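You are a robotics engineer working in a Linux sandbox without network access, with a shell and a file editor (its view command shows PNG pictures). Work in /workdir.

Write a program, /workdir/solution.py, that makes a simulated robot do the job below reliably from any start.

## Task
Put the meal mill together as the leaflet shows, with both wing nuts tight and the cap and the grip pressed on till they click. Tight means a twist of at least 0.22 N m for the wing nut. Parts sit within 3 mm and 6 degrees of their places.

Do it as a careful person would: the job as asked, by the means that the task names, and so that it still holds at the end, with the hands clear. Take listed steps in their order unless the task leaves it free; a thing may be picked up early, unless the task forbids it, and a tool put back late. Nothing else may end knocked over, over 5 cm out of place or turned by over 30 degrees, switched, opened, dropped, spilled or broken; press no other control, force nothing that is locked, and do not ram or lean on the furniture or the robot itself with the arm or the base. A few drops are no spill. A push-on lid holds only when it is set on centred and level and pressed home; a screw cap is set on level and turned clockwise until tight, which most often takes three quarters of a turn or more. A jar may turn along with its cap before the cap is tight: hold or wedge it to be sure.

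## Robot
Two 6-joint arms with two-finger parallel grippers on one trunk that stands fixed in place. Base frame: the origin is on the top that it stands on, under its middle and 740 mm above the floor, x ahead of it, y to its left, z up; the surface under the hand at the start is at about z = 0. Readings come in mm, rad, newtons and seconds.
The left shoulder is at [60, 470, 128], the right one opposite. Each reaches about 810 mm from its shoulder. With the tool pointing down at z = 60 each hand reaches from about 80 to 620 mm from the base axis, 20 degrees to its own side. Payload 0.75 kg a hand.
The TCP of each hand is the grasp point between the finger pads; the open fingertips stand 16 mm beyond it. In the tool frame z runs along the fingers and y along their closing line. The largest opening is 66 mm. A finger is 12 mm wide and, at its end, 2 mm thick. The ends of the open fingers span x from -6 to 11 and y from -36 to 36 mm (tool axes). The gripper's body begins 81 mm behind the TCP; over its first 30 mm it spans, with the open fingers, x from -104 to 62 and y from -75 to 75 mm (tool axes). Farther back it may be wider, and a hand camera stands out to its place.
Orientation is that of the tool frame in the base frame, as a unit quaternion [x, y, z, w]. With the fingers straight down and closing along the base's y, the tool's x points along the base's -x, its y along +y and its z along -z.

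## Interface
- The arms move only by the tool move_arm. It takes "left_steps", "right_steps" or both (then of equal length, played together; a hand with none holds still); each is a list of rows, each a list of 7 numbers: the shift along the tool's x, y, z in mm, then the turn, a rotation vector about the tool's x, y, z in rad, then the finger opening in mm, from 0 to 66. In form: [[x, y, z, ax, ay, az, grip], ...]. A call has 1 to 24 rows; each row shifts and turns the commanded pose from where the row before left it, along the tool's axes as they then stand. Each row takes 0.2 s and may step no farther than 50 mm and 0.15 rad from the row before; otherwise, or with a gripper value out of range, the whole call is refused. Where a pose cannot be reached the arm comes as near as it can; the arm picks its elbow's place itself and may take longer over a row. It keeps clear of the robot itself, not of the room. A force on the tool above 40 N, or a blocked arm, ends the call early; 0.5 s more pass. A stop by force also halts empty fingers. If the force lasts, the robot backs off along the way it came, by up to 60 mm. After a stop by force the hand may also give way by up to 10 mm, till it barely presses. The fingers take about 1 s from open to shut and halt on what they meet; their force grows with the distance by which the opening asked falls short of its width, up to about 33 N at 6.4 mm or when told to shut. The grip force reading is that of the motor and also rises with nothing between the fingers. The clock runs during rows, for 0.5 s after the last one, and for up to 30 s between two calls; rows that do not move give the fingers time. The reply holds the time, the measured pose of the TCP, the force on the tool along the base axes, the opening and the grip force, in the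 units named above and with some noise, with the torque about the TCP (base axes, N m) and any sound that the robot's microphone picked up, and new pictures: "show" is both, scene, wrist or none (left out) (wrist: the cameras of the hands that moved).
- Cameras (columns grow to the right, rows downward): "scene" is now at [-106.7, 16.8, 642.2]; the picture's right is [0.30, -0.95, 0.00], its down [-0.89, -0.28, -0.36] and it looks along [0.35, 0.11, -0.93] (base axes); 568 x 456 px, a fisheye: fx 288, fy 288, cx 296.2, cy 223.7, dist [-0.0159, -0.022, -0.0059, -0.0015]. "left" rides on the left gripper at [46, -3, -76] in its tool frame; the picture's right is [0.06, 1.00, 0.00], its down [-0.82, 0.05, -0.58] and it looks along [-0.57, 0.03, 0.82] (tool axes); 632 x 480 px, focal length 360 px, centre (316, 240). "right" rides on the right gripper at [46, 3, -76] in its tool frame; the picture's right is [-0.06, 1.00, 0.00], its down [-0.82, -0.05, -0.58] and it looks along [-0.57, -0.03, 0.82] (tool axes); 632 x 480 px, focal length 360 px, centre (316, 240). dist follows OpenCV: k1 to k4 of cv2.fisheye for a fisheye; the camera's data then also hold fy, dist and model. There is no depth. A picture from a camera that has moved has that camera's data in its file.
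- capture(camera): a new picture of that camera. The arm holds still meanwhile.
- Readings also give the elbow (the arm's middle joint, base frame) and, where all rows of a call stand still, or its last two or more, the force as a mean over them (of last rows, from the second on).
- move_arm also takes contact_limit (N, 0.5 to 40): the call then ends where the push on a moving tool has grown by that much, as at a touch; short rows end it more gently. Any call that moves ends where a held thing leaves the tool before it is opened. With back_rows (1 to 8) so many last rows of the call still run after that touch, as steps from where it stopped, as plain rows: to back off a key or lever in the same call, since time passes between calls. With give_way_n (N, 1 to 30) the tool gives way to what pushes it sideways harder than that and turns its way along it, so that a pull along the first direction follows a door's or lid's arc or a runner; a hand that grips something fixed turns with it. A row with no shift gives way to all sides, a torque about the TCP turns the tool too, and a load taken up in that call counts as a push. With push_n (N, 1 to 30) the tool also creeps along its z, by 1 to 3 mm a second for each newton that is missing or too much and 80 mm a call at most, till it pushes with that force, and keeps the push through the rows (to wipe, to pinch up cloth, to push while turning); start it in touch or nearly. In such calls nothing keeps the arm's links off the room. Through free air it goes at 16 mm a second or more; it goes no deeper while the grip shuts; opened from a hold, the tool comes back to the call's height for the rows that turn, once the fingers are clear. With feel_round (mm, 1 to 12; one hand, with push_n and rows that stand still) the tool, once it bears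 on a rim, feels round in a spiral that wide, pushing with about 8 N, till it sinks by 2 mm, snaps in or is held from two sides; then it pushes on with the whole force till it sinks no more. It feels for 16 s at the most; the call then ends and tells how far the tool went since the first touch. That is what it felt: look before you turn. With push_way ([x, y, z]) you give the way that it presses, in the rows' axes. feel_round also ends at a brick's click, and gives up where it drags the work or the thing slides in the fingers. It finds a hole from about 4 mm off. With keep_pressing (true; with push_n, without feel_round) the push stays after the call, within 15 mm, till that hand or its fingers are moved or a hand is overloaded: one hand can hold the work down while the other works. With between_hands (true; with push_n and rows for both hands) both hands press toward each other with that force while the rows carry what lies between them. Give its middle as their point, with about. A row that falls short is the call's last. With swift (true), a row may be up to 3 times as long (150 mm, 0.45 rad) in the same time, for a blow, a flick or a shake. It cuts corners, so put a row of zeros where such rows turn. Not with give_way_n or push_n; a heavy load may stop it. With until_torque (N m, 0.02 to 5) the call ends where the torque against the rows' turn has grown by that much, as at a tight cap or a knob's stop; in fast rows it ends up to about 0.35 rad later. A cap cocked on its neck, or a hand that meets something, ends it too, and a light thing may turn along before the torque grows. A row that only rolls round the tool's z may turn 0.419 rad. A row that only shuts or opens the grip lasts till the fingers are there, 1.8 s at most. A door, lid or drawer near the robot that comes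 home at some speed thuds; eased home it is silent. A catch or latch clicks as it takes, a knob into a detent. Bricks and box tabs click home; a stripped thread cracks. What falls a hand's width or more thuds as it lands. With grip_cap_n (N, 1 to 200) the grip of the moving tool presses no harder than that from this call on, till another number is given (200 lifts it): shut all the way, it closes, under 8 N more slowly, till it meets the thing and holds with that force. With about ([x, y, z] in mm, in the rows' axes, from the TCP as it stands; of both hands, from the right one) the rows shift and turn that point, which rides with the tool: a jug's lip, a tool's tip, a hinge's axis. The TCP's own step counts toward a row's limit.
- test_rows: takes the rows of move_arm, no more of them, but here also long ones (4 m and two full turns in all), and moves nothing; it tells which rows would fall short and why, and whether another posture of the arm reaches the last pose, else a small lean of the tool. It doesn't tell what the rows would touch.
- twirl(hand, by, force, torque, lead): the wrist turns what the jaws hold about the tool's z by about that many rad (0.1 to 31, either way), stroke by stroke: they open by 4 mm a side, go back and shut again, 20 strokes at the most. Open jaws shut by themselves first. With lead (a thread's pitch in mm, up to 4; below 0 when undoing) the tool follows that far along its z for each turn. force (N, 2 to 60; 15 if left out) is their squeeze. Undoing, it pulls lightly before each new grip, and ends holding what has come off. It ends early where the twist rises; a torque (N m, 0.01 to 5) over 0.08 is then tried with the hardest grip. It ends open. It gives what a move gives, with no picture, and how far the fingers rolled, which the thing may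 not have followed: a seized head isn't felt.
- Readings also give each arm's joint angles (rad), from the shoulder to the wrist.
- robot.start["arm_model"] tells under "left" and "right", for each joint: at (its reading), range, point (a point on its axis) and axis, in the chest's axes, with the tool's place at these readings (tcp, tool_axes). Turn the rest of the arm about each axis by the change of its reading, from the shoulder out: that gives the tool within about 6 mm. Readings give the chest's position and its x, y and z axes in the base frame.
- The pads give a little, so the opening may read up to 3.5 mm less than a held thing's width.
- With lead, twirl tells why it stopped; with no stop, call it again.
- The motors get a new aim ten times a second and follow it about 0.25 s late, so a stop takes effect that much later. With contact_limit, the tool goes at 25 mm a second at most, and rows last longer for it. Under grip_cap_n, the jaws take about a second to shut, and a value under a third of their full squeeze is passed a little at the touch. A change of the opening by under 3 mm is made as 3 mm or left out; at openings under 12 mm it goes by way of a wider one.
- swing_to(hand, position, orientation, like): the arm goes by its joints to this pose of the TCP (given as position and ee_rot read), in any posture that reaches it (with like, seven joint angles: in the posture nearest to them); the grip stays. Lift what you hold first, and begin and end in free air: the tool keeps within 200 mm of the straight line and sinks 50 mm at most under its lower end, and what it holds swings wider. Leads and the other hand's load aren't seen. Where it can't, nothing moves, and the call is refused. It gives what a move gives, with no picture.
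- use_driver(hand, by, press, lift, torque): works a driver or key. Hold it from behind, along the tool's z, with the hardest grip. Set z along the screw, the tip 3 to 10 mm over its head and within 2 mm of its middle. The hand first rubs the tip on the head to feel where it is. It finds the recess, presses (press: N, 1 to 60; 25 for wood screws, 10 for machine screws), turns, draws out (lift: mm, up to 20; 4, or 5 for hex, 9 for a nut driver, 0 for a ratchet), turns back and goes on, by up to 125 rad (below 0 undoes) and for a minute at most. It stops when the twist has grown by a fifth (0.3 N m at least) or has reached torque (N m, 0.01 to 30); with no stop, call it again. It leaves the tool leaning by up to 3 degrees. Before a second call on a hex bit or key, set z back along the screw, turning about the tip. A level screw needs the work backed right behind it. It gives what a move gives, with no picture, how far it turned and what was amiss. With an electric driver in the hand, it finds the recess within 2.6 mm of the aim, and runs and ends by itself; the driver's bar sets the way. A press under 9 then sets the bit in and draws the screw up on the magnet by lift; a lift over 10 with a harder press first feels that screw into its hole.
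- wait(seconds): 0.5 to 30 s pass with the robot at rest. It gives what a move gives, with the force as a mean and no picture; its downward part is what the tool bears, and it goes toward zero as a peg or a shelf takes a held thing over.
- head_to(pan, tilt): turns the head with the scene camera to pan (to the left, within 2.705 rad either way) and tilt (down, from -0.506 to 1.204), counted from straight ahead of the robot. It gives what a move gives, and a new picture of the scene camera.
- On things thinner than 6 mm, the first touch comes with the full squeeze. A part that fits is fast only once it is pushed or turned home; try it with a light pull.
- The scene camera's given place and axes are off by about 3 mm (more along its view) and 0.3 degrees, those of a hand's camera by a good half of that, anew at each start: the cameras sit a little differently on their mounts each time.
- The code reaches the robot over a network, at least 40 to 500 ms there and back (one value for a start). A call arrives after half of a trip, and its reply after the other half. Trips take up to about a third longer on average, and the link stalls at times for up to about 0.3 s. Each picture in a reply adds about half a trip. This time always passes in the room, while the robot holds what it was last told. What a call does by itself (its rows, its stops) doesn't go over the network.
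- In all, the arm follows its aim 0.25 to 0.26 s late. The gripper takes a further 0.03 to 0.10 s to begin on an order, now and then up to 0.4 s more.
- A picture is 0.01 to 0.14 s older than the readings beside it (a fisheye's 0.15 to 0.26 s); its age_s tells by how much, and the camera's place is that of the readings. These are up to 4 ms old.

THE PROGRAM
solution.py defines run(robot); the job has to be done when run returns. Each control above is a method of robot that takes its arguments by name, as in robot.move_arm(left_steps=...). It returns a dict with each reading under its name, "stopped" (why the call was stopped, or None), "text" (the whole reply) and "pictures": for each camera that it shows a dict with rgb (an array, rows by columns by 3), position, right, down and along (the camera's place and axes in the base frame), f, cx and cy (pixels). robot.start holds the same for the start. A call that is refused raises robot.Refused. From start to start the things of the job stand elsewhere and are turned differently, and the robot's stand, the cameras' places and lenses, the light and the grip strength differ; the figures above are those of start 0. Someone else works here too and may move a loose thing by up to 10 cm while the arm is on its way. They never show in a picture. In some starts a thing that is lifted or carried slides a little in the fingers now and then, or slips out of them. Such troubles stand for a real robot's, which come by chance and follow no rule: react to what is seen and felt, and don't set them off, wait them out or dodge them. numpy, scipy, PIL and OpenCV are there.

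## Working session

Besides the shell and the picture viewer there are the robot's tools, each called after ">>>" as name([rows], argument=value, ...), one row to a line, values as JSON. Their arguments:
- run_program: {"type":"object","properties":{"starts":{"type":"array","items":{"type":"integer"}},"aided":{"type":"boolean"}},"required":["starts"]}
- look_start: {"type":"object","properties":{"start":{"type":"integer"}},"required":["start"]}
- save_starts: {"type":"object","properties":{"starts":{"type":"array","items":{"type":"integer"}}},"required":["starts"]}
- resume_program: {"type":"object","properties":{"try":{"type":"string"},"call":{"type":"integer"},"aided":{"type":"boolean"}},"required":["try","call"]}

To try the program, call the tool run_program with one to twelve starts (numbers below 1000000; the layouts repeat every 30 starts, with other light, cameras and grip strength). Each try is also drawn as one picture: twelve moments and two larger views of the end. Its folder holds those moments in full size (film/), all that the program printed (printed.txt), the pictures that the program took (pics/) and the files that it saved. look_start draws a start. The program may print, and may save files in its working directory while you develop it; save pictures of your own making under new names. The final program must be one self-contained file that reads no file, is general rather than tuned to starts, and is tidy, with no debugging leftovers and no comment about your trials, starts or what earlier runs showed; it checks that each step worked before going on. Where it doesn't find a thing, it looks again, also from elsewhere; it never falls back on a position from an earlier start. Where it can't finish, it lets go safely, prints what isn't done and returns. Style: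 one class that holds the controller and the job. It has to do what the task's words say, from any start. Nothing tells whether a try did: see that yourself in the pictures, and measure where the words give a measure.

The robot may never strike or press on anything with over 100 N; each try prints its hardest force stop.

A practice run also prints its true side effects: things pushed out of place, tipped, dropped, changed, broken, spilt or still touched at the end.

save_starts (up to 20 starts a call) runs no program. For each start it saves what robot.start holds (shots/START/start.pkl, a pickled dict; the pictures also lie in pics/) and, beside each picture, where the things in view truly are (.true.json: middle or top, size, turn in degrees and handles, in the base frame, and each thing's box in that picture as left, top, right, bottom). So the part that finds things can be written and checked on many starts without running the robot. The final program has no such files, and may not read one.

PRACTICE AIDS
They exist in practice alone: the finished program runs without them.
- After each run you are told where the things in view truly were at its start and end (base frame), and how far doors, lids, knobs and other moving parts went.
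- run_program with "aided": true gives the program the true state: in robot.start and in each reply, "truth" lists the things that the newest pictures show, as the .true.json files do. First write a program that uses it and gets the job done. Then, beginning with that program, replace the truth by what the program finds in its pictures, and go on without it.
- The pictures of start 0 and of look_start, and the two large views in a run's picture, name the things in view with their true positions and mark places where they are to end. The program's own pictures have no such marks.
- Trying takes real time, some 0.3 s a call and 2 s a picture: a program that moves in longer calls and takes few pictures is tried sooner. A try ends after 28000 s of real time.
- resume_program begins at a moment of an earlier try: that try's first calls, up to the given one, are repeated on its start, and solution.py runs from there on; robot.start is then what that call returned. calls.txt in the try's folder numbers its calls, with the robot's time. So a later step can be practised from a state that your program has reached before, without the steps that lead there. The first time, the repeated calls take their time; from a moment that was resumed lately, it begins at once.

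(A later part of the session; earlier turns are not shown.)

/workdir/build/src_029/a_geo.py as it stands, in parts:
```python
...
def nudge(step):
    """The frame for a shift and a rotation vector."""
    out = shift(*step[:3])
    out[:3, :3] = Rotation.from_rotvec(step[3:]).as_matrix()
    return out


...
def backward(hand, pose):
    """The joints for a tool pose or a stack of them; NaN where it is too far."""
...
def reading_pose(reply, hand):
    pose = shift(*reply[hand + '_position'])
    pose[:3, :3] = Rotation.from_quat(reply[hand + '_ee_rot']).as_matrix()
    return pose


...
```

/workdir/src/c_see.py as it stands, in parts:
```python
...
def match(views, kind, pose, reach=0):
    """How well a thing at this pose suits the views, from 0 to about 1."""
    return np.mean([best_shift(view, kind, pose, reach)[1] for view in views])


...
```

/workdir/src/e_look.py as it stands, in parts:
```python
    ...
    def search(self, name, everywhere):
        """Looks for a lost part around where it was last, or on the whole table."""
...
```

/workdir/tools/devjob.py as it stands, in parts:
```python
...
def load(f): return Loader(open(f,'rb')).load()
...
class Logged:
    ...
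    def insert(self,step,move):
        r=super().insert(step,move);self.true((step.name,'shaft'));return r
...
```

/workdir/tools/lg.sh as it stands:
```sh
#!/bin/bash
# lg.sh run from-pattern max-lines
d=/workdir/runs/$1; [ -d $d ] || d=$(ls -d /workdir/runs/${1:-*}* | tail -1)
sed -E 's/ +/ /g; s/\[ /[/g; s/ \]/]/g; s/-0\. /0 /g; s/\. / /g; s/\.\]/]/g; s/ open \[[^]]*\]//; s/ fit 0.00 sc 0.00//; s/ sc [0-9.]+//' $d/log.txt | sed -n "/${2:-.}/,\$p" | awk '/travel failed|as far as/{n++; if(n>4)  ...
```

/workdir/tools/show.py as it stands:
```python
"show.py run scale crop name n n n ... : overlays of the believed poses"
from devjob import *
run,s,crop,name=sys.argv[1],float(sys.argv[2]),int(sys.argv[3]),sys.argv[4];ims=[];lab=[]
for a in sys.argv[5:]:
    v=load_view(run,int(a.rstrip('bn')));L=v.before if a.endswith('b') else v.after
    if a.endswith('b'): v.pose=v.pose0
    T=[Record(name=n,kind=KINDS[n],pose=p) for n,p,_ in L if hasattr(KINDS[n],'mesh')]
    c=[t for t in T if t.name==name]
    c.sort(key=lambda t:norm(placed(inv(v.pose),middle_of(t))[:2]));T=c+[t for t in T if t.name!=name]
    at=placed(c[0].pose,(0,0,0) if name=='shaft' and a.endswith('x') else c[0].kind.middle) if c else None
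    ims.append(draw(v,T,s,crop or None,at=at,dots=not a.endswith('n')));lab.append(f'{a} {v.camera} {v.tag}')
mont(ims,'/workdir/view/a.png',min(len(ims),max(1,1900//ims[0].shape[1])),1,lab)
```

View /workdir/runs/029_start7/film.png

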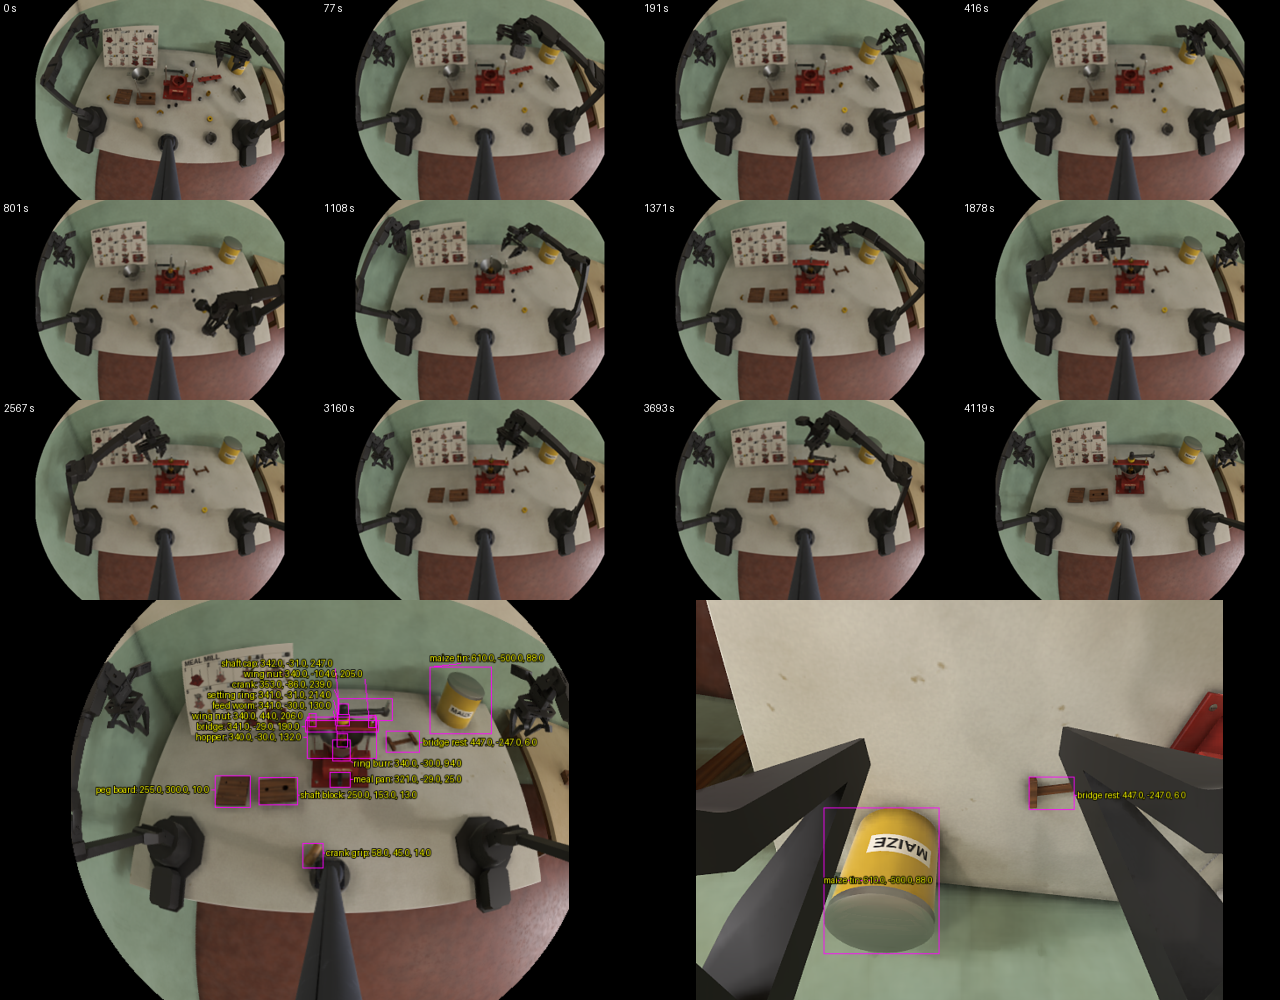

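```bash
cd /workdir && export OMP_NUM_THREADS=1 && cat > /tmp/j3.py <<'E'
import sys;sys.path.insert(0,'/workdir/tools')
from devjob import *
lo=np.full(6,9.);hi=-lo
for d in sorted(glob.glob('/workdir/runs/02[589]*')):
    if not os.path.exists(d+'/calls.pkl'): continue
    L=pickle.load(open(d+'/calls.pkl','rb'));k=0
    for c in L:
        if c['name']!='move_arm': continue
        h='left' if 'left_steps' in c['args'] else 'right'
        q=backward(h,c['aim'][h]);m=backward(h,reading_pose(c['reply'],h));t=c['reply']['text']
        if 'as far as' in t:
            k+=1
            if k<4: print(d[-11:],c['n'],h,'aim',q,'meas',m,'lag',c['lag'][h],[l[55:170] for l in t.split('\n') if 'as far' in l])
        elif len(c['args'][h+'_steps'])<24 and not k: lo=np.fmin(lo,q);hi=np.fmax(hi,q)
print(lo,hi)
E
python /tmp/j3.py
```

```text
/029_start0 1262 right aim [ 0.4  -0.36  2.77  0.48  0.77  1.32] meas [ 0.37 -0.34  2.74  0.48  0.79  1.29] lag [ 0.03 -0.04  0.01 -0.01  0.01  0.05] ["an: row 4 (row 4: the arm would meet the robot's body; short by 3.0 mm and 0.0 rad)"]
/029_start0 1280 right aim [ 0.64 -0.33  2.69  0.12  0.76  1.74] meas [ 0.63 -0.37  2.67  0.11  0.82  1.74] lag [ 0.   -0.01 -0.01 -0.    0.    0.01] ["an: row 2 (row 2: the arm would meet the robot's body; short by 3.0 mm and 0.0 rad)"]
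/029_start0 1428 right aim [ 0.67 -0.32  2.72  0.12  0.76 -1.43] meas [ 0.66 -0.42  2.63  0.1   0.95 -1.42] lag [-0.01  0.04  0.03  0.01 -0.06 -0.01] ["an: row 1 (row 1: the arm would meet the robot's body; short by 4.0 mm and 0.017 rad)"]
/029_start2 369 right aim [ 1.18  0.2   1.66 -0.76  0.78 -1.91] meas [ 1.19  0.18  1.63 -0.78  0.79 -1.91] lag [-0.   -0.02 -0.    0.   -0.01  0.  ] ["an: row 1 (row 1: the arm can't take that pose from this posture; short by 0.0 mm and 0.052 rad)"]
/029_start7 1304 left aim [ 1.48  0.68  0.5  -0.6   1.9   1.2 ] meas [ 1.49  0.49  0.21 -0.66  2.03  1.15] lag [-0.02  0.02 -0.02  0.05  0.03 -0.06] ['n: row 23 (row 23: the arm is stretched; short by 3.0 mm and 0.017 rad)']
[-0.32 -1.1   0.47 -2.37  0.29 -2.9 ] [2.38 1.08 2.75 2.21 2.09 2.9 ]
```

```bash
cd /workdir && export OMP_NUM_THREADS=1 && cat > /tmp/j3.py <<'E'
import sys;sys.path.insert(0,'/workdir/tools')
from devjob import *
L=pickle.load(open('/workdir/runs/029_start7/calls.pkl','rb'))
for c in L:
    if 1299<=c['n']<=1306 and 'left_steps' in c['args']:
        h='left';print(c['n'],len(c['args']['left_steps']),'aim',backward(h,c['aim'][h]),'meas',backward(h,reading_pose(c['reply'],h)),c['reply']['left_joint angles'])
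        if c['n']==1304:
            P=prev
            for r in c['args']['left_steps']:
                P=P@nudge(np.array(r[:6]));print('   ',backward(h,P))
            print(c['reply']['text'][:600])
        prev=c['aim'][h]
E
python /tmp/j3.py
```

```text
1302 18 aim [ 0.87  0.02  1.71  0.48  0.72 -0.74] meas [ 0.88 -0.    1.73  0.41  0.68 -0.63] [0.883, 0.0, 0.0, 1.73, 0.41, 0.682, -0.627]
1304 24 aim [ 1.48  0.68  0.5  -0.6   1.9   1.2 ] meas [ 1.49  0.49  0.21 -0.66  2.03  1.15] [1.491, 0.473, 0.0, 0.243, -0.654, 2.012, 1.154]
    [ 0.87  0.03  1.7   0.45  0.72 -0.67]
    [ 0.88  0.03  1.68  0.44  0.74 -0.65]
    [ 0.89  0.04  1.65  0.41  0.77 -0.6 ]
    [ 0.91  0.05  1.61  0.38  0.8  -0.54]
    [ 0.93  0.06  1.57  0.34  0.85 -0.47]
    [ 0.96  0.08  1.51  0.29  0.9  -0.38]
    [ 1.    0.09  1.45  0.24  0.97 -0.28]
    [ 1.03  0.11  1.38  0.17  1.04 -0.17]
    [ 1.07  0.13  1.3   0.11  1.11 -0.06]
    [1.11 0.15 1.22 0.04 1.19 0.07]
    [ 1.15  0.17  1.14 -0.03  1.27  0.2 ]
    [ 1.19  0.19  1.06 -0.1   1.35  0.32]
    [ 1.24  0.21  0.98 -0.18  1.43  0.45]
    [ 1.28  0.23  0.9  -0.25  1.51  0.57]
    [ 1.31  0.25  0.82 -0.31  1.58  0.69]
    [ 1.35  0.27  0.75 -0.37  1.65  0.8 ]
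    [ 1.38  0.28  0.69 -0.43  1.71  0.9 ]
    [ 1.41  0.3   0.63 -0.48  1.77  0.99]
    [ 1.44  0.31  0.58 -0.52  1.81  1.06]
    [ 1.46  0.32  0.55 -0.55  1.85  1.12]
    [ 1.47  0.33  0.52 -0.58  1.88  1.16]
    [ 1.48  0.33  0.5  -0.59  1.89  1.19]
    [ 1.48  0.33  0.5  -0.6   1.9   1.2 ]
    [ 1.48  0.35  0.5  -0.6   1.9   1.2 ]
clock: 3393.5
left_position: [205.0, 41.9, 435.8]
left_ee_rot: [-0.038, 0.946, -0.124, 0.297]
left_wrist_force: [0.6, 3.1, -1.6]
left_moment: [-0.02, -0.06, -0.11]
left_opening: 66.1
left_finger_force: 0.0
left_joint angles: [1.491, 0.473, 0.0, 0.243, -0.654, 2.012, 1.154]
left_elbow: [75.0, 281.0, 368.1]
left hand out of reach, approached as far as the arm can: row 23 (row 23: the arm is stretched; short by 3.0 mm and 0.017 rad)
right_position: [339.5, -71.5, 266.3]
right_ee_rot: [0.703, 0.706, 0.06, -0.062]
right_wrist_force: [4.7, 6.3, 1.5]
right_moment: [0.0, 0.08, -0.09]
right_opening: 13
1305 13 aim [ 1.45  0.31  1.09 -0.52  1.54  1.11] meas [ 1.46  0.34  1.08 -0.52  1.54  1.12] [1.459, 0.337, 0.0, 1.082, -0.517, 1.543, 1.121]
```

```bash
cd /workdir && python - <<'E'
import glob,re,collections
D=collections.defaultdict(lambda:collections.defaultdict(list))
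for f in sorted(glob.glob('runs/02[5689]*/log.txt')):
    name=None
    for l in open(f):
        m=re.match(r'\s+plan (.*?) (left|right|NONE)',l)
        if m: name=m[1]
        m=re.search(r'(in hand|let go|sighted|pre-grasp|gate).* fit ([\d.]+) sc ([\d.]+)',l)
        if m and name: D[m[1]][name].append(float(m[3] if m[1]=='pre-grasp' else m[2]))
for k in ('pre-grasp','in hand','let go'):
    print(k)
    for n,v in D[k].items(): print('  ',n,' '.join('%d'%round(100*x) for x in sorted(v)))
import numpy as np
for k in ('sighted','gate'):
    print(k)
    for n,v in D[k].items(): print('  ',n,len(v),np.percentile(v,[0,10,25,50,90]).round(2))
E
```

```text
pre-grasp
   bridge 75 79 80 83
   pan 40 40 43 43 43 45 46 47 48 48 51 52 52 56 62
   shaft 12 20 37 44 49 53 54 55 58 61
   cone burr 28 37 50 53 58 58 60 62 63 64 66 66 67 70 70 71
   worm 26 56 58 59 61 62 70 71 74
   cap 60 62 63
   spacer 33 33 34 37 38 39 42 44 56 58 61 61 62 62 67 69 69 70 72 74
   wing nut 37 46 51 58 70 70 71 72 75 79 86
   ring burr 0 58 60 63 73 73 76 79
   hopper 40 42 44 45 50
   bush 46 52 75 77
   setting ring 59
   crank 37 54
   grip 43
in hand
   bridge 75 78 84 87
   pan 50 51 51 52 53 54 54 54 54 55 57 62 66 66
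   shaft 43 60 60 61 62 64 69 70
   cone burr 46 53 56 60 61 62 64 66 66 68 73 75
   worm 31 58 64 70 75 79 80 81 90
   cap 81 94 100
   spacer 38 40 44 48 50 53 63 68 68 70 71 71 73 73 74 75 75 77
   ring burr 62 65 67 70 74 75 77
   hopper 44 52 55 65 66
   bush 47 58 61 87
   wing nut 71 76 82 83 87 87
   setting ring 62
   crank 67 68
   grip 67
let go
   pan 61 63 65 66 74 75 76 77 77 78 80 80 80 82 82 82 84 84 91 92 108
   shaft 68 72 73 76 77 80 83 88
   cone burr 25 30 38 53 63 67 76 80 87 91
   worm 25 36 38 47 49 70 71 75 81
   ring burr 37 76 81 86 92 95
   hopper 72 83 84 84 86
   spacer 44 77 82 83 85 87 89 94
   bridge 86 88 91
   bush 79 92
   wing nut 75 85 95 95 95
   setting ring 93
   crank 49 52
   cap 79
   grip 19
sighted
   bridge 11 [0.7  0.73 0.76 0.8  0.85]
   pan 17 [0.48 0.49 0.52 0.54 0.6 ]
   shaft 12 [0.46 0.54 0.58 0.6  0.68]
   cone burr 57 [0.14 0.44 0.6  0.62 0.67]
   worm 21 [0.16 0.17 0.25 0.42 0.75]
   ring burr 10 [0.23 0.46 0.56 0.58 0.72]
   hopper 10 [0.47 0.49 0.57 0.66 0.73]
   spacer 51 [0.14 0.28 0.32 0.37 0.63]
   bush 19 [0.31 0.34 0.38 0.44 0.78]
   wing nut 5 [0.37 0.37 0.37 0.61 0.67]
   setting ring 1 [0.63 0.63 0.63 0.63 0.63]
   crank 1 [0.62 0.62 0.62 0.62 0.62]
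   cap 1 [0.6 0.6 0.6 0.6 0.6]
   grip 1 [0.53 0.53 0.53 0.53 0.53]
gate
   bridge 11 [0.74 0.76 0.79 0.83 0.86]
   pan 12 [0.49 0.52 0.55 0.56 0.6 ]
   shaft 9 [0.53 0.59 0.61 0.63 0.71]
   cone burr 44 [0.47 0.57 0.6  0.63 0.71]
   worm 33 [0.23 0.31 0.37 0.61 0.8 ]
   ring burr 8 [0.37 0.4  0.42 0.55 0.64]
   hopper 13 [0.37 0.46 0.55 0.61 0.67]
   spacer 60 [0.4  0.44 0.47 0.52 0.64]
   bush 23 [0.34 0.46 0.54 0.61 0.87]
   wing nut 3 [0.6  0.63 0.68 0.76 0.89]
   setting ring 2 [0.64 0.65 0.68 0.71 0.77]
   crank 2 [0.66 0.66 0.66 0.66 0.66]
   cap 1 [0.77 0.77 0.77 0.77 0.77]
   grip 1 [0.79 0.79 0.79 0.79 0.79]
```

```bash
cd /workdir && W=170 tools/lg.sh 029_start2 "STAGE 4" 70 | grep -v -E "settled|pre-grasp| grasp|views|hold moved" | head -50;  W=170 tools/lg.sh 029_start1 "STAGE 9" 70 | grep -v -E "settled|pre-grasp| grasp|views|hold moved" | head -40
```

```text
STAGE 4 ring burr
 427 inspect ring burr d=[-0.2 -0.5 -1.3] r=[0.1 0 -0.5] fit 0.70 [427]
 plan ring burr right pitch -44 final True moves 1 drop 6 to [0 0 0] 0.7s
 433 inspect ring burr NO ring burr d=[0 0 0] r=[0 0 0] fit 0.01 [433]
 SEARCH ring burr False
 got [('ring burr', array([309., -568., 14]), 0.45)] missing []
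 443 inspect ring burr d=[-0.5 0.4 -1.4] r=[0 0 -0.1] fit 0.69 [443]
 plan ring burr right pitch 54 final True moves 1 drop 6 to [0 0 0] 1.6s
 455 in hand d=[0 0 -0.3] r=[0.3 -0.1 0.6] fit 0.70 [455]
 459 entry d=[1 -2.2 -1.7] r=[-0.8 0.5 -0.2] fit 0.57 [459]
 462 sighted d=[6.5 -1.3 12.3] r=[-7.3 -26 -6.8] fit 0.69 [462]
 468 sighted d=[-2.9 1.2 -1.5] r=[-0.9 -0.1 -0.9] fit 0.23 [468]
 474 sighted d=[3.9 0.3 7.4] r=[-6.6 -32.7 1.5] fit 0.67 [474]
 [475 move_arm] stopped in row 12 (right hand): the held thing left the tool; the commanded pose is now the measured one 
 478 let go d=[0.6 1.1 1.1] r=[0.2 0 -0.1] fit 0.37 [478]
 SEARCH ring burr False
 got [] missing ['ring burr']
 SEARCH ring burr False
 got [] missing ['ring burr']
 SEARCH ring burr True
 got [] missing ['ring burr']
 SEARCH ring burr False
 got [] missing ['ring burr']
 SEARCH ring burr True
 got [] missing ['ring burr']
 SEARCH ring burr False
 got [] missing ['ring burr']
 SEARCH ring burr True
 got [] missing ['ring burr']
 SEARCH ring burr False
 got [] missing ['ring burr']
 SEARCH ring burr True
 got [] missing ['ring burr']
 SEARCH ring burr False
 got [] missing ['ring burr']
FAILED 4 ring burr
CHECKPOINT end call 675 real 1271 (robot 1085) clock 1484
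the cone burr has slipped out of the right hand
the cone burr has slipped out of the right hand
the cone burr has slipped out of the right hand
the cone burr has slipped out of the right hand
the ring burr has slipped out of the right hand
the ring burr is not on its seat
STAGE 9 bush
 729 inspect bush d=[2.9 2.7 -0] r=[0 0 -1.5] fit 0.63 [729]
 plan bush left pitch -44 final True moves 1 drop 2 to [0 0 0] 1.0s
 741 in hand d=[-8.4 -4.1 1.6] r=[-4.1 7.3 -0.5] fit 0.47 [741]
 750 sighted d=[0.5 0.3 2.8] r=[-0.5 0 -3.2] fit 0.35 [745, 747, 750]
 758 gate 64/0 short 11.4 d=[1.1 -1.2 2.4] r=[-0.9 -0.3 0.1] fit 0.45 
 762 gate 64/1 short 16.2 d=[0.9 4.4 7.2] r=[12.1 -0.2 0.4] fit 0.66 
 769 sighted d=[-1.6 6.5 11.4] r=[13.6 1.8 -1.8] fit 0.44 [764, 766, 769]
 775 sighted d=[0.1 -1.1 -0.3] r=[-1.9 -0.9 3.6] fit 0.46 [771, 773, 775]
 782 sighted d=[1.4 -0.1 -1.9] r=[0.2 -0.4 0.3] fit 0.39 [777, 779, 782]
 788 gate 64/0 short -0.8 d=[0.5 0.4 -9.8] r=[0 -0.1 0] fit 0.61 
 793 gate 34/0 short 9.8 d=[1.4 -2.1 0.8] r=[-0.9 0.1 0.3] fit 0.61 
 796 gate 34/1 short 1.1 d=[2.5 -0.4 -7.9] r=[-0.1 0.2 0.3] fit 0.55 
 799 gate 10/0 short 18.8 d=[2.1 -1.7 10.8] r=[-0.8 0 0.4] fit 0.54 
 802 gate 10/1 short 18.7 d=[2.3 -1.5 10.7] r=[-0.6 -0.1 0.5] fit 0.54 
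 809 sighted d=[2 1.6 14] r=[2.7 -0.7 3] fit 0.35 [804, 807, 809]
 819 sighted d=[-3 -0.3 6.1] r=[2.3 0.5 -2.5] fit 0.41 [815, 817, 819]
 829 sighted d=[1.9 0.3 -3.8] r=[1.4 -1.4 -3.2] fit 0.39 [825, 827, 829]
 836 gate 10/0 short 8.8 d=[1.2 -0.6 0.8] r=[-0.6 0.2 0.6] fit 0.34 
 840 gate 10/1 short 8.4 d=[2.2 -13.7 0.4] r=[-9.5 -1.2 1.1] fit 0.42 
 846 sighted d=[-1.9 -11.1 -2] r=[-9.3 -1.3 3.9] fit 0.31 [842, 844, 846]
 856 sighted d=[1.3 -6.9 9.6] r=[-21.1 0.2 -0.2] fit 0.31 [852, 854, 856]
 866 sighted d=[1.5 -1.3 8.4] r=[-8.6 -0.4 1.2] fit 0.48 [862, 864, 866]
 873 gate 10/0 short 16.3 d=[3.3 3.6 8.3] r=[-3.3 -1.2 -0] fit 0.53 
 877 gate 10/1 short 15.8 d=[3.6 2.5 7.8] r=[-0.8 -0.7 0.1] fit 0.49 
 885 sighted d=[1 0 1.4] r=[3.7 -0.4 -2.3] fit 0.38 [879, 882, 885]
 897 sighted d=[0.6 2 2.6] r=[1.1 -1.6 -2.3] fit 0.45 [891, 894, 897]
 [900 move_arm] stopped in row 7 (left hand): the force on the tool passed its limit at 40 N (the readings are from after the stop); the commanded pose is now the measure
 [902 move_arm] stopped in row 7 (left hand): the force on the tool passed its limit at 40 N (the readings are from after the stop); the commanded pose is now the measure
 909 sighted d=[1 4 6.8] r=[11.8 -0.2 1.7] fit 0.42 [903, 906, 909]
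 [910 move_arm] stopped in row 13 (left hand): the force on the tool passed its limit at 41 N (the readings are from after the stop); the commanded pose is now the measur
 [911 move_arm] stopped in row 8 (left hand): the force on the tool passed its limit at 42 N (the readings are from after the stop); the commanded pose is now the measure
the worm has slipped out of the left hand
```

```bash
cd /workdir && export OMP_NUM_THREADS=1 && cat > /tmp/j3.py <<'E'
import sys;sys.path.insert(0,'/workdir/tools')
from devjob import *
L=pickle.load(open('/workdir/runs/029_start7/calls.pkl','rb'))
for c in L:
    if 1176<=c['n']<=1199:
        h='right';r=c['reply'];print(c['n'],len(c['args']['right_steps']),'aim6 %.3f'%backward(h,c['aim'][h])[5],'meas',r['right_joint angles'][-1],'open',r['right_opening'],r['right_finger_force'],r['right_moment'],r['right_wrist_force'],r['right_position'],r['clock'])
E
python /tmp/j3.py; grep -E "TRUE wing" runs/029_start7/log.txt | tail -18 | cut -c1-120
```

```text
1176 2 aim6 -1.406 meas -1.433 open 21.8 0.0 [0.08, -0.02, 0.01] [-0.9, -1.4, -1.9] [343.8, -110.3, 220.6] 3097.7
1177 24 aim6 2.696 meas 0.225 open 22.1 0.8 [-0.11, 0.03, 0.11] [4.6, 4.9, 4.3] [345.0, -110.3, 221.3] 3105.3
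1178 24 aim6 2.696 meas 1.887 open 22.1 0.6 [0.06, -0.1, 0.13] [-3.8, -4.4, -3.3] [341.7, -109.7, 221.3] 3110.9
1179 11 aim6 2.696 meas 2.653 open 22.1 1.6 [-0.01, 0.13, 0.17] [-0.3, 0.1, 1.3] [341.2, -109.5, 220.9] 3113.9
1180 3 aim6 2.339 meas 2.318 open 21.8 0.0 [-0.04, 0.07, -0.1] [1.4, 2.9, 1.7] [343.0, -109.4, 221.1] 3115.4
1181 2 aim6 2.339 meas 2.311 open 49.8 0.1 [0.01, 0.08, -0.07] [-0.1, 0.9, 0.2] [343.4, -109.7, 221.1] 3117.0
1183 24 aim6 -1.406 meas -1.014 open 49.8 0.1 [-0.02, 0.09, -0.09] [0.6, 2.3, 1.1] [343.0, -110.2, 221.8] 3123.1
1184 3 aim6 -1.406 meas -1.433 open 49.8 0.1 [-0.05, 0.08, -0.09] [1.9, 2.0, 1.7] [342.9, -109.9, 221.8] 3124.5
1185 2 aim6 -1.406 meas -1.438 open 21.8 0.1 [-0.06, 0.01, -0.02] [3.1, 5.0, 1.7] [343.6, -109.1, 221.6] 3126.2
1186 24 aim6 2.696 meas 0.22 open 21.8 0.4 [0.08, -0.07, 0.14] [-0.2, -1.6, -2.9] [345.2, -110.9, 222.4] 3133.4
1187 24 aim6 2.696 meas 1.859 open 22.4 1.8 [0.06, -0.01, -0.01] [-0.2, 0.3, 0.4] [340.8, -110.1, 221.5] 3143.1
1188 1 aim6 1.854 meas 1.848 open 22.4 1.3 [-0.14, 0.14, -0.02] [-2.2, -1.6, 1.4] [341.3, -110.1, 221.6] 3144.1
1189 1 aim6 1.879 meas 1.857 open 22.4 2.2 [-0.05, -0.03, 0.32] [-4.3, -5.1, -1.9] [341.8, -110.0, 221.7] 3145.1
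1190 1 aim6 1.904 meas 1.878 open 22.4 2.0 [-0.02, -0.14, 0.44] [-6.0, -5.9, -3.2] [341.8, -109.9, 221.7] 3146.2
1191 1 aim6 1.929 meas 1.901 open 22.4 2.0 [-0.09, -0.07, 0.39] [0.0, 0.2, 2.8] [341.7, -110.0, 221.7] 3147.2
1192 1 aim6 1.954 meas 1.925 open 22.4 2.0 [-0.1, -0.09, 0.42] [-1.6, -1.3, 1.2] [341.7, -109.9, 221.7] 3148.3
1193 1 aim6 1.979 meas 1.951 open 22.4 2.1 [-0.13, -0.03, 0.42] [-0.6, -0.9, 0.8] [341.6, -109.9, 221.7] 3149.3
1194 1 aim6 2.004 meas 1.977 open 22.7 2.8 [0.01, -0.13, 0.43] [-6.1, -7.8, -5.1] [341.6, -109.9, 221.7] 3150.3
1195 1 aim6 2.029 meas 2.004 open 22.7 2.3 [-0.06, -0.06, 0.42] [-4.9, -5.2, -2.0] [341.5, -109.9, 221.7] 3151.4
1196 1 aim6 2.054 meas 2.023 open 22.7 2.2 [-0.12, -0.03, 0.45] [-1.4, -2.6, -0.3] [341.5, -109.9, 221.7] 3152.4
1197 1 aim6 2.079 meas 2.051 open 22.7 2.7 [-0.07, 0.03, 0.48] [-1.5, -2.8, 0.2] [341.4, -109.9, 221.7] 3153.4
1198 3 aim6 1.738 meas 1.738 open 21.8 0.2 [0.05, -0.06, -0.11] [-3.9, -5.2, -3.4] [343.1, -108.8, 222.3] 3154.8
1199 2 aim6 1.738 meas 1.737 open 49.8 0.1 [0.01, -0.08, -0.07] [-2.5, -3.0, -2.4] [343.2, -108.6, 222.8] 3156.4
      TRUE wing nut [340  44 207] y-21 t0
      TRUE wing nut [340  44 206] y-130 t0
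      TRUE wing nut [340  44 206] y-158 t0
      TRUE wing nut [340  44 206] y-158 t0
      TRUE wing nut [340  44 206] y-158 t0 ; wing nut [ 340 -104  212] y-62 t0
      TRUE wing nut [340  44 206] y-158 t0 ; wing nut [ 340 -104  212] y121 t0
      TRUE wing nut [340  44 206] y-158 t0 ; wing nut [ 340 -104  211] y-58 t0
      TRUE wing nut [340  44 206] y-158 t0 ; wing nut [ 340 -104  210] y121 t0
      TRUE wing nut [340  44 206] y-158 t0 ; wing nut [ 340 -104  210] y-60 t0
      TRUE wing nut [340  44 206] y-158 t0 ; wing nut [ 340 -104  209] y121 t0
      TRUE wing nut [340  44 206] y-158 t0 ; wing nut [ 340 -104  208] y-56 t0
      TRUE wing nut [340  44 206] y-158 t0 ; wing nut [ 340 -104  208] y126 t0
      TRUE wing nut [340  44 206] y-158 t0 ; wing nut [ 340 -104  207] y-54 t0
      TRUE wing nut [340  44 206] y-158 t0 ; wing nut [ 340 -104  207] y122 t0
      TRUE wing nut [340  44 206] y-158 t0 ; wing nut [ 340 -104  206] y-59 t0
      TRUE wing nut [340  44 206] y-158 t0 ; wing nut [ 340 -104  205] y128 t0
      TRUE wing nut [340  44 206] y-158 t0 ; wing nut [ 340 -104  205] y-16 t0
      TRUE wing nut [340  44 206] y-158 t0 ; wing nut [ 340 -104  205] y-16 t0
```

```bash
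cd /workdir && export OMP_NUM_THREADS=1 && python tools/show.py 029_start7 1.5 420 "wing nut" 1071 1071n 1082n 1091n 1200 1203 1200n 1203n 2>&1 | tail -3; ls runs/029_start7/v | sed -n '/1071/,/1203/p' | tr '\n' ' '
```

```text
    v=Record(**pickle.load(open(f'{run}/v/{n:04d}.pkl','rb')));v.rgb=cv2.imdecode(v.png,1)
                           ~~~~^^^^^^^^^^^^^^^^^^^^^^^^^^^^^
FileNotFoundError: [Errno 2] No such file or directory: '/workdir/runs/029_start7/v/1082.pkl'
1071.pkl 1083.pkl 1092.pkl 1101.pkl 1110.pkl 1119.pkl 1128.pkl 1137.pkl 1146.pkl 1155.pkl 1164.pkl 1173.pkl 1182.pkl 1200.pkl 1203.pkl 
```

```bash
cd /workdir && W=170 tools/lg.sh 029_start13 "STAGE 10" 90 | grep -v -E "settled|views|hold moved" | head -70; grep -h -E "inspect wing nut|plan wing" runs/02[5689]*/log.txt | cut -c1-130 | head -60
```

```text
STAGE 10 wing nut
 1093 inspect wing nut d=[0.5 0.3 -0.1] r=[0 0 -1.6] fit 0.76 [1093]
 plan wing nut left pitch 47 final True moves 1 drop 0 to [0 0 0] 0.2s
 1097 pre-grasp d=[-0.8 0.6 -1.1] r=[0 0 0.4] fit 0.89 [1097]
 1099 grasp d=[0.4 -0.3 0.6] r=[0.1 0.2 -0.1] 
 1102 in hand d=[-0.3 1.9 -1.7] r=[0.2 -0.3 0.2] fit 0.87 [1102]
 1113 sighted d=[0.1 1.9 -0.1] r=[0 -3 -0.1] fit 0.71 [1107, 1110, 1113]
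 1120 gate 5/0 short 0.4 d=[0.5 -0.5 -5.1] r=[0.1 0.1 0.3] fit 0.92 
 1121 seat d=[0.6 -0.5 0.3] r=[0.1 -0.4 0.2] fit 0.92 
 1127 let go d=[0.1 0.1 -2.5] r=[-0.3 -0.1 -0.4] fit 0.95 [1124, 1127]
 1130 grasp d=[0.4 0.4 0.4] r=[0.1 -0.1 -0.3] 
 1132 seat d=[0.1 0.5 -2.5] r=[-0.2 -0.2 -0.4] fit 0.95 
 1137 let go d=[0.2 0.1 -2.5] r=[-0.2 0 -0.4] fit 0.95 [1135, 1137]
 1140 grasp d=[0 -0.5 0.5] r=[0.1 0 -0.1] 
 1142 seat d=[0.1 0.4 -2.5] r=[-0.2 0.1 -0.3] fit 0.95 
 1147 let go d=[0.1 0.1 -2.5] r=[-0.3 -0.1 -0.8] fit 0.95 [1145, 1147]
 1150 grasp d=[-0.3 -0.6 0.1] r=[-0.1 -0.3 -0.3] 
 TRUE mill shaft [340 70 150] y3 t0 ; wing nut [339 145 245] y90 t0
 1158 set down d=[0.2 1.3 0.3] r=[0.3 -0.1 0] fit 0.92 [1156]
 1166 inspect wing nut d=[1.5 -6 4.6] r=[30.1 4.4 0.5] fit 0.72 [1164, 1166]
 plan wing nut NONE 0.1s
 1171 inspect wing nut d=[0.1 -0.2 0.1] r=[-0.2 1 0.5] fit 0.77 [1168, 1171]
 plan wing nut NONE 0.2s
 1175 inspect wing nut d=[-0.2 0.2 0.7] r=[0.9 -1.6 -0.6] fit 0.67 [1173, 1175]
 plan wing nut NONE 0.2s
 1177 inspect wing nut d=[1 -0.2 -4.2] r=[-31 -3 -3.3] fit 0.54 [1177]
 plan wing nut left pitch 50 final True moves 1 drop 0 to [0 0 0] 0.2s
 1181 pre-grasp d=[0 0.4 0] r=[0 0 0.2] fit 0.25 [1181]
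 1183 grasp d=[0.4 -0.3 -0.4] r=[0.1 0.2 0.4] 
 1186 in hand d=[-0.2 1.8 1.1] r=[29.6 4.3 0.2] fit 0.87 [1186]
 [1188 move_arm] stopped in row 8 (left hand): the held thing left the tool; the commanded pose is now the measured one heard: thud
 SEARCH wing nut False
 got [('wing nut', array([302., -111., 10]), 0.75), ('wing nut', array([288., 171., 8]), 0.52)] missing []
 1201 inspect wing nut d=[0.1 0.6 -1.2] r=[9.9 -14.3 1.5] fit 0.90 [1199, 1201]
 plan wing nut NONE 0.3s
 1205 inspect wing nut d=[0 0 1] r=[0.4 -0.8 0] fit 0.88 [1203, 1205]
 plan wing nut NONE 0.3s
 1209 inspect wing nut d=[-0.2 -0.3 -0.9] r=[-0.1 0.7 -1] fit 0.84 [1207, 1209]
 plan wing nut NONE 0.3s
 1214 inspect wing nut d=[0 0 0.2] r=[-2.3 -0.9 0.5] fit 0.83 [1212, 1214]
 plan wing nut NONE 0.3s
 1218 inspect wing nut d=[-0.1 -0.2 -0.1] r=[0 0 -0.4] fit 0.86 [1216, 1218]
 plan wing nut NONE 0.3s
FAILED 10 wing nut
CHECKPOINT end call 1219 real 1635 (robot 1370) clock 1788
the wing nut has slipped out of the left hand
    93 inspect wing nut       d=[-0.3 -0.3 -0. ] r=[0.  0.  1.2] fit 0.72 sc 0.75 open [65.9, 65.9] [93]
  plan wing nut left pitch -72 final False moves 1 drop 0 to [473. 269.   8.] 0.6s
   123 inspect wing nut       d=[12.9 14.4  0.4] r=[-0.  -0.  57.7] fit 0.73 sc 0.72 open [27.5, 65.9] [123]
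  plan wing nut right pitch 45 final False moves 1 drop 0 to [  92. -205.    8.] 0.5s
   137 inspect wing nut       d=[-0.7  5.3 -0.5] r=[-0.   0.  -1.3] fit 0.55 sc 0.63 open [65.9, 27.2] [137]
  plan wing nut left pitch 45 final False moves 1 drop 0 to [101. -80.   8.] 0.5s
   151 inspect wing nut       d=[-3.4  7.5 -1.3] r=[  4.3 -14.8 -25.7] fit 0.59 sc 0.67 open [65.9, 27.2] [148, 151]
  plan wing nut right pitch -60 final False moves 1 drop 0 to [ 221. -120.    8.] 0.5s
   169 inspect wing nut       d=[-9.3 13.9  0.4] r=[  6.6  14.5 -53.1] fit 0.61 sc 0.67 open [65.9, 26.9] [169]
  plan wing nut right pitch -72 final False moves 1 drop 0 to [ 211. -251.    8.] 0.5s
    77 inspect wing nut       d=[-1.8  2.5  7.9] r=[ 0.  -0.   0.9] fit 0.78 sc 0.73 open [66.0, 66.0] [77]
  plan wing nut right pitch 50 final False moves 1 drop 0 to [ 302. -111.    0.] 0.3s
  1093 inspect wing nut       d=[ 0.5  0.3 -0.1] r=[ 0.  -0.  -1.6] fit 0.76 sc 0.77 open [65.7, 65.7] [1093]
  plan wing nut left pitch 47 final True moves 1 drop 0 to [0. 0. 0.] 0.2s
  1166 inspect wing nut       d=[ 1.5 -6.   4.6] r=[30.1  4.4  0.5] fit 0.72 sc 0.74 open [66.0, 65.7] [1164, 1166]
  plan wing nut NONE 0.1s
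  1171 inspect wing nut       d=[ 0.1 -0.2  0.1] r=[-0.2  1.   0.5] fit 0.77 sc 0.76 open [66.0, 65.7] [1168, 1171]
  plan wing nut NONE 0.2s
  1175 inspect wing nut       d=[-0.2  0.2  0.7] r=[ 0.9 -1.6 -0.6] fit 0.67 sc 0.72 open [66.0, 65.7] [1173, 1175]
  plan wing nut NONE 0.2s
  1177 inspect wing nut       d=[ 1.  -0.2 -4.2] r=[-31.   -3.   -3.3] fit 0.54 sc 0.61 open [66.0, 65.7] [1177]
  plan wing nut left pitch 50 final True moves 1 drop 0 to [0. 0. 0.] 0.2s
  1201 inspect wing nut       d=[ 0.1  0.6 -1.2] r=[  9.9 -14.3   1.5] fit 0.90 sc 0.80 open [65.7, 65.7] [1199, 1201]
  plan wing nut NONE 0.3s
  1205 inspect wing nut       d=[0. 0. 1.] r=[ 0.4 -0.8  0. ] fit 0.88 sc 0.79 open [65.7, 65.7] [1203, 1205]
  plan wing nut NONE 0.3s
  1209 inspect wing nut       d=[-0.2 -0.3 -0.9] r=[-0.1  0.7 -1. ] fit 0.84 sc 0.77 open [65.7, 65.7] [1207, 1209]
  plan wing nut NONE 0.3s
  1214 inspect wing nut       d=[ 0.  -0.   0.2] r=[-2.3 -0.9  0.5] fit 0.83 sc 0.71 open [65.7, 65.7] [1212, 1214]
  plan wing nut NONE 0.3s
  1218 inspect wing nut       d=[-0.1 -0.2 -0.1] r=[ 0.   0.  -0.4] fit 0.86 sc 0.80 open [65.7, 65.7] [1216, 1218]
  plan wing nut NONE 0.3s
   120 inspect wing nut       d=[-1.1  0.1 -0. ] r=[-0.   0.  -0.1] fit 0.73 sc 0.77 open [65.9, 65.9] [120]
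  plan wing nut right pitch -72 final False moves 1 drop 0 to [ 190. -296.    8.] 0.7s
   657 inspect wing nut       d=[-2.1  0.8 -0. ] r=[-0.   0.   2.9] fit 0.76 sc 0.77 open [66.1, 33.3] [657]
  plan wing nut left pitch 50 final True moves 1 drop 0 to [0. 0. 0.] 0.2s
  1034 inspect wing nut       d=[-0.9  1.  -0. ] r=[ 0.  -0.  -0.2] fit 0.69 sc 0.73 open [65.8, 66.1] [1034]
  plan wing nut right pitch 84 final True moves 1 drop 0 to [0. 0. 0.] 0.2s
```

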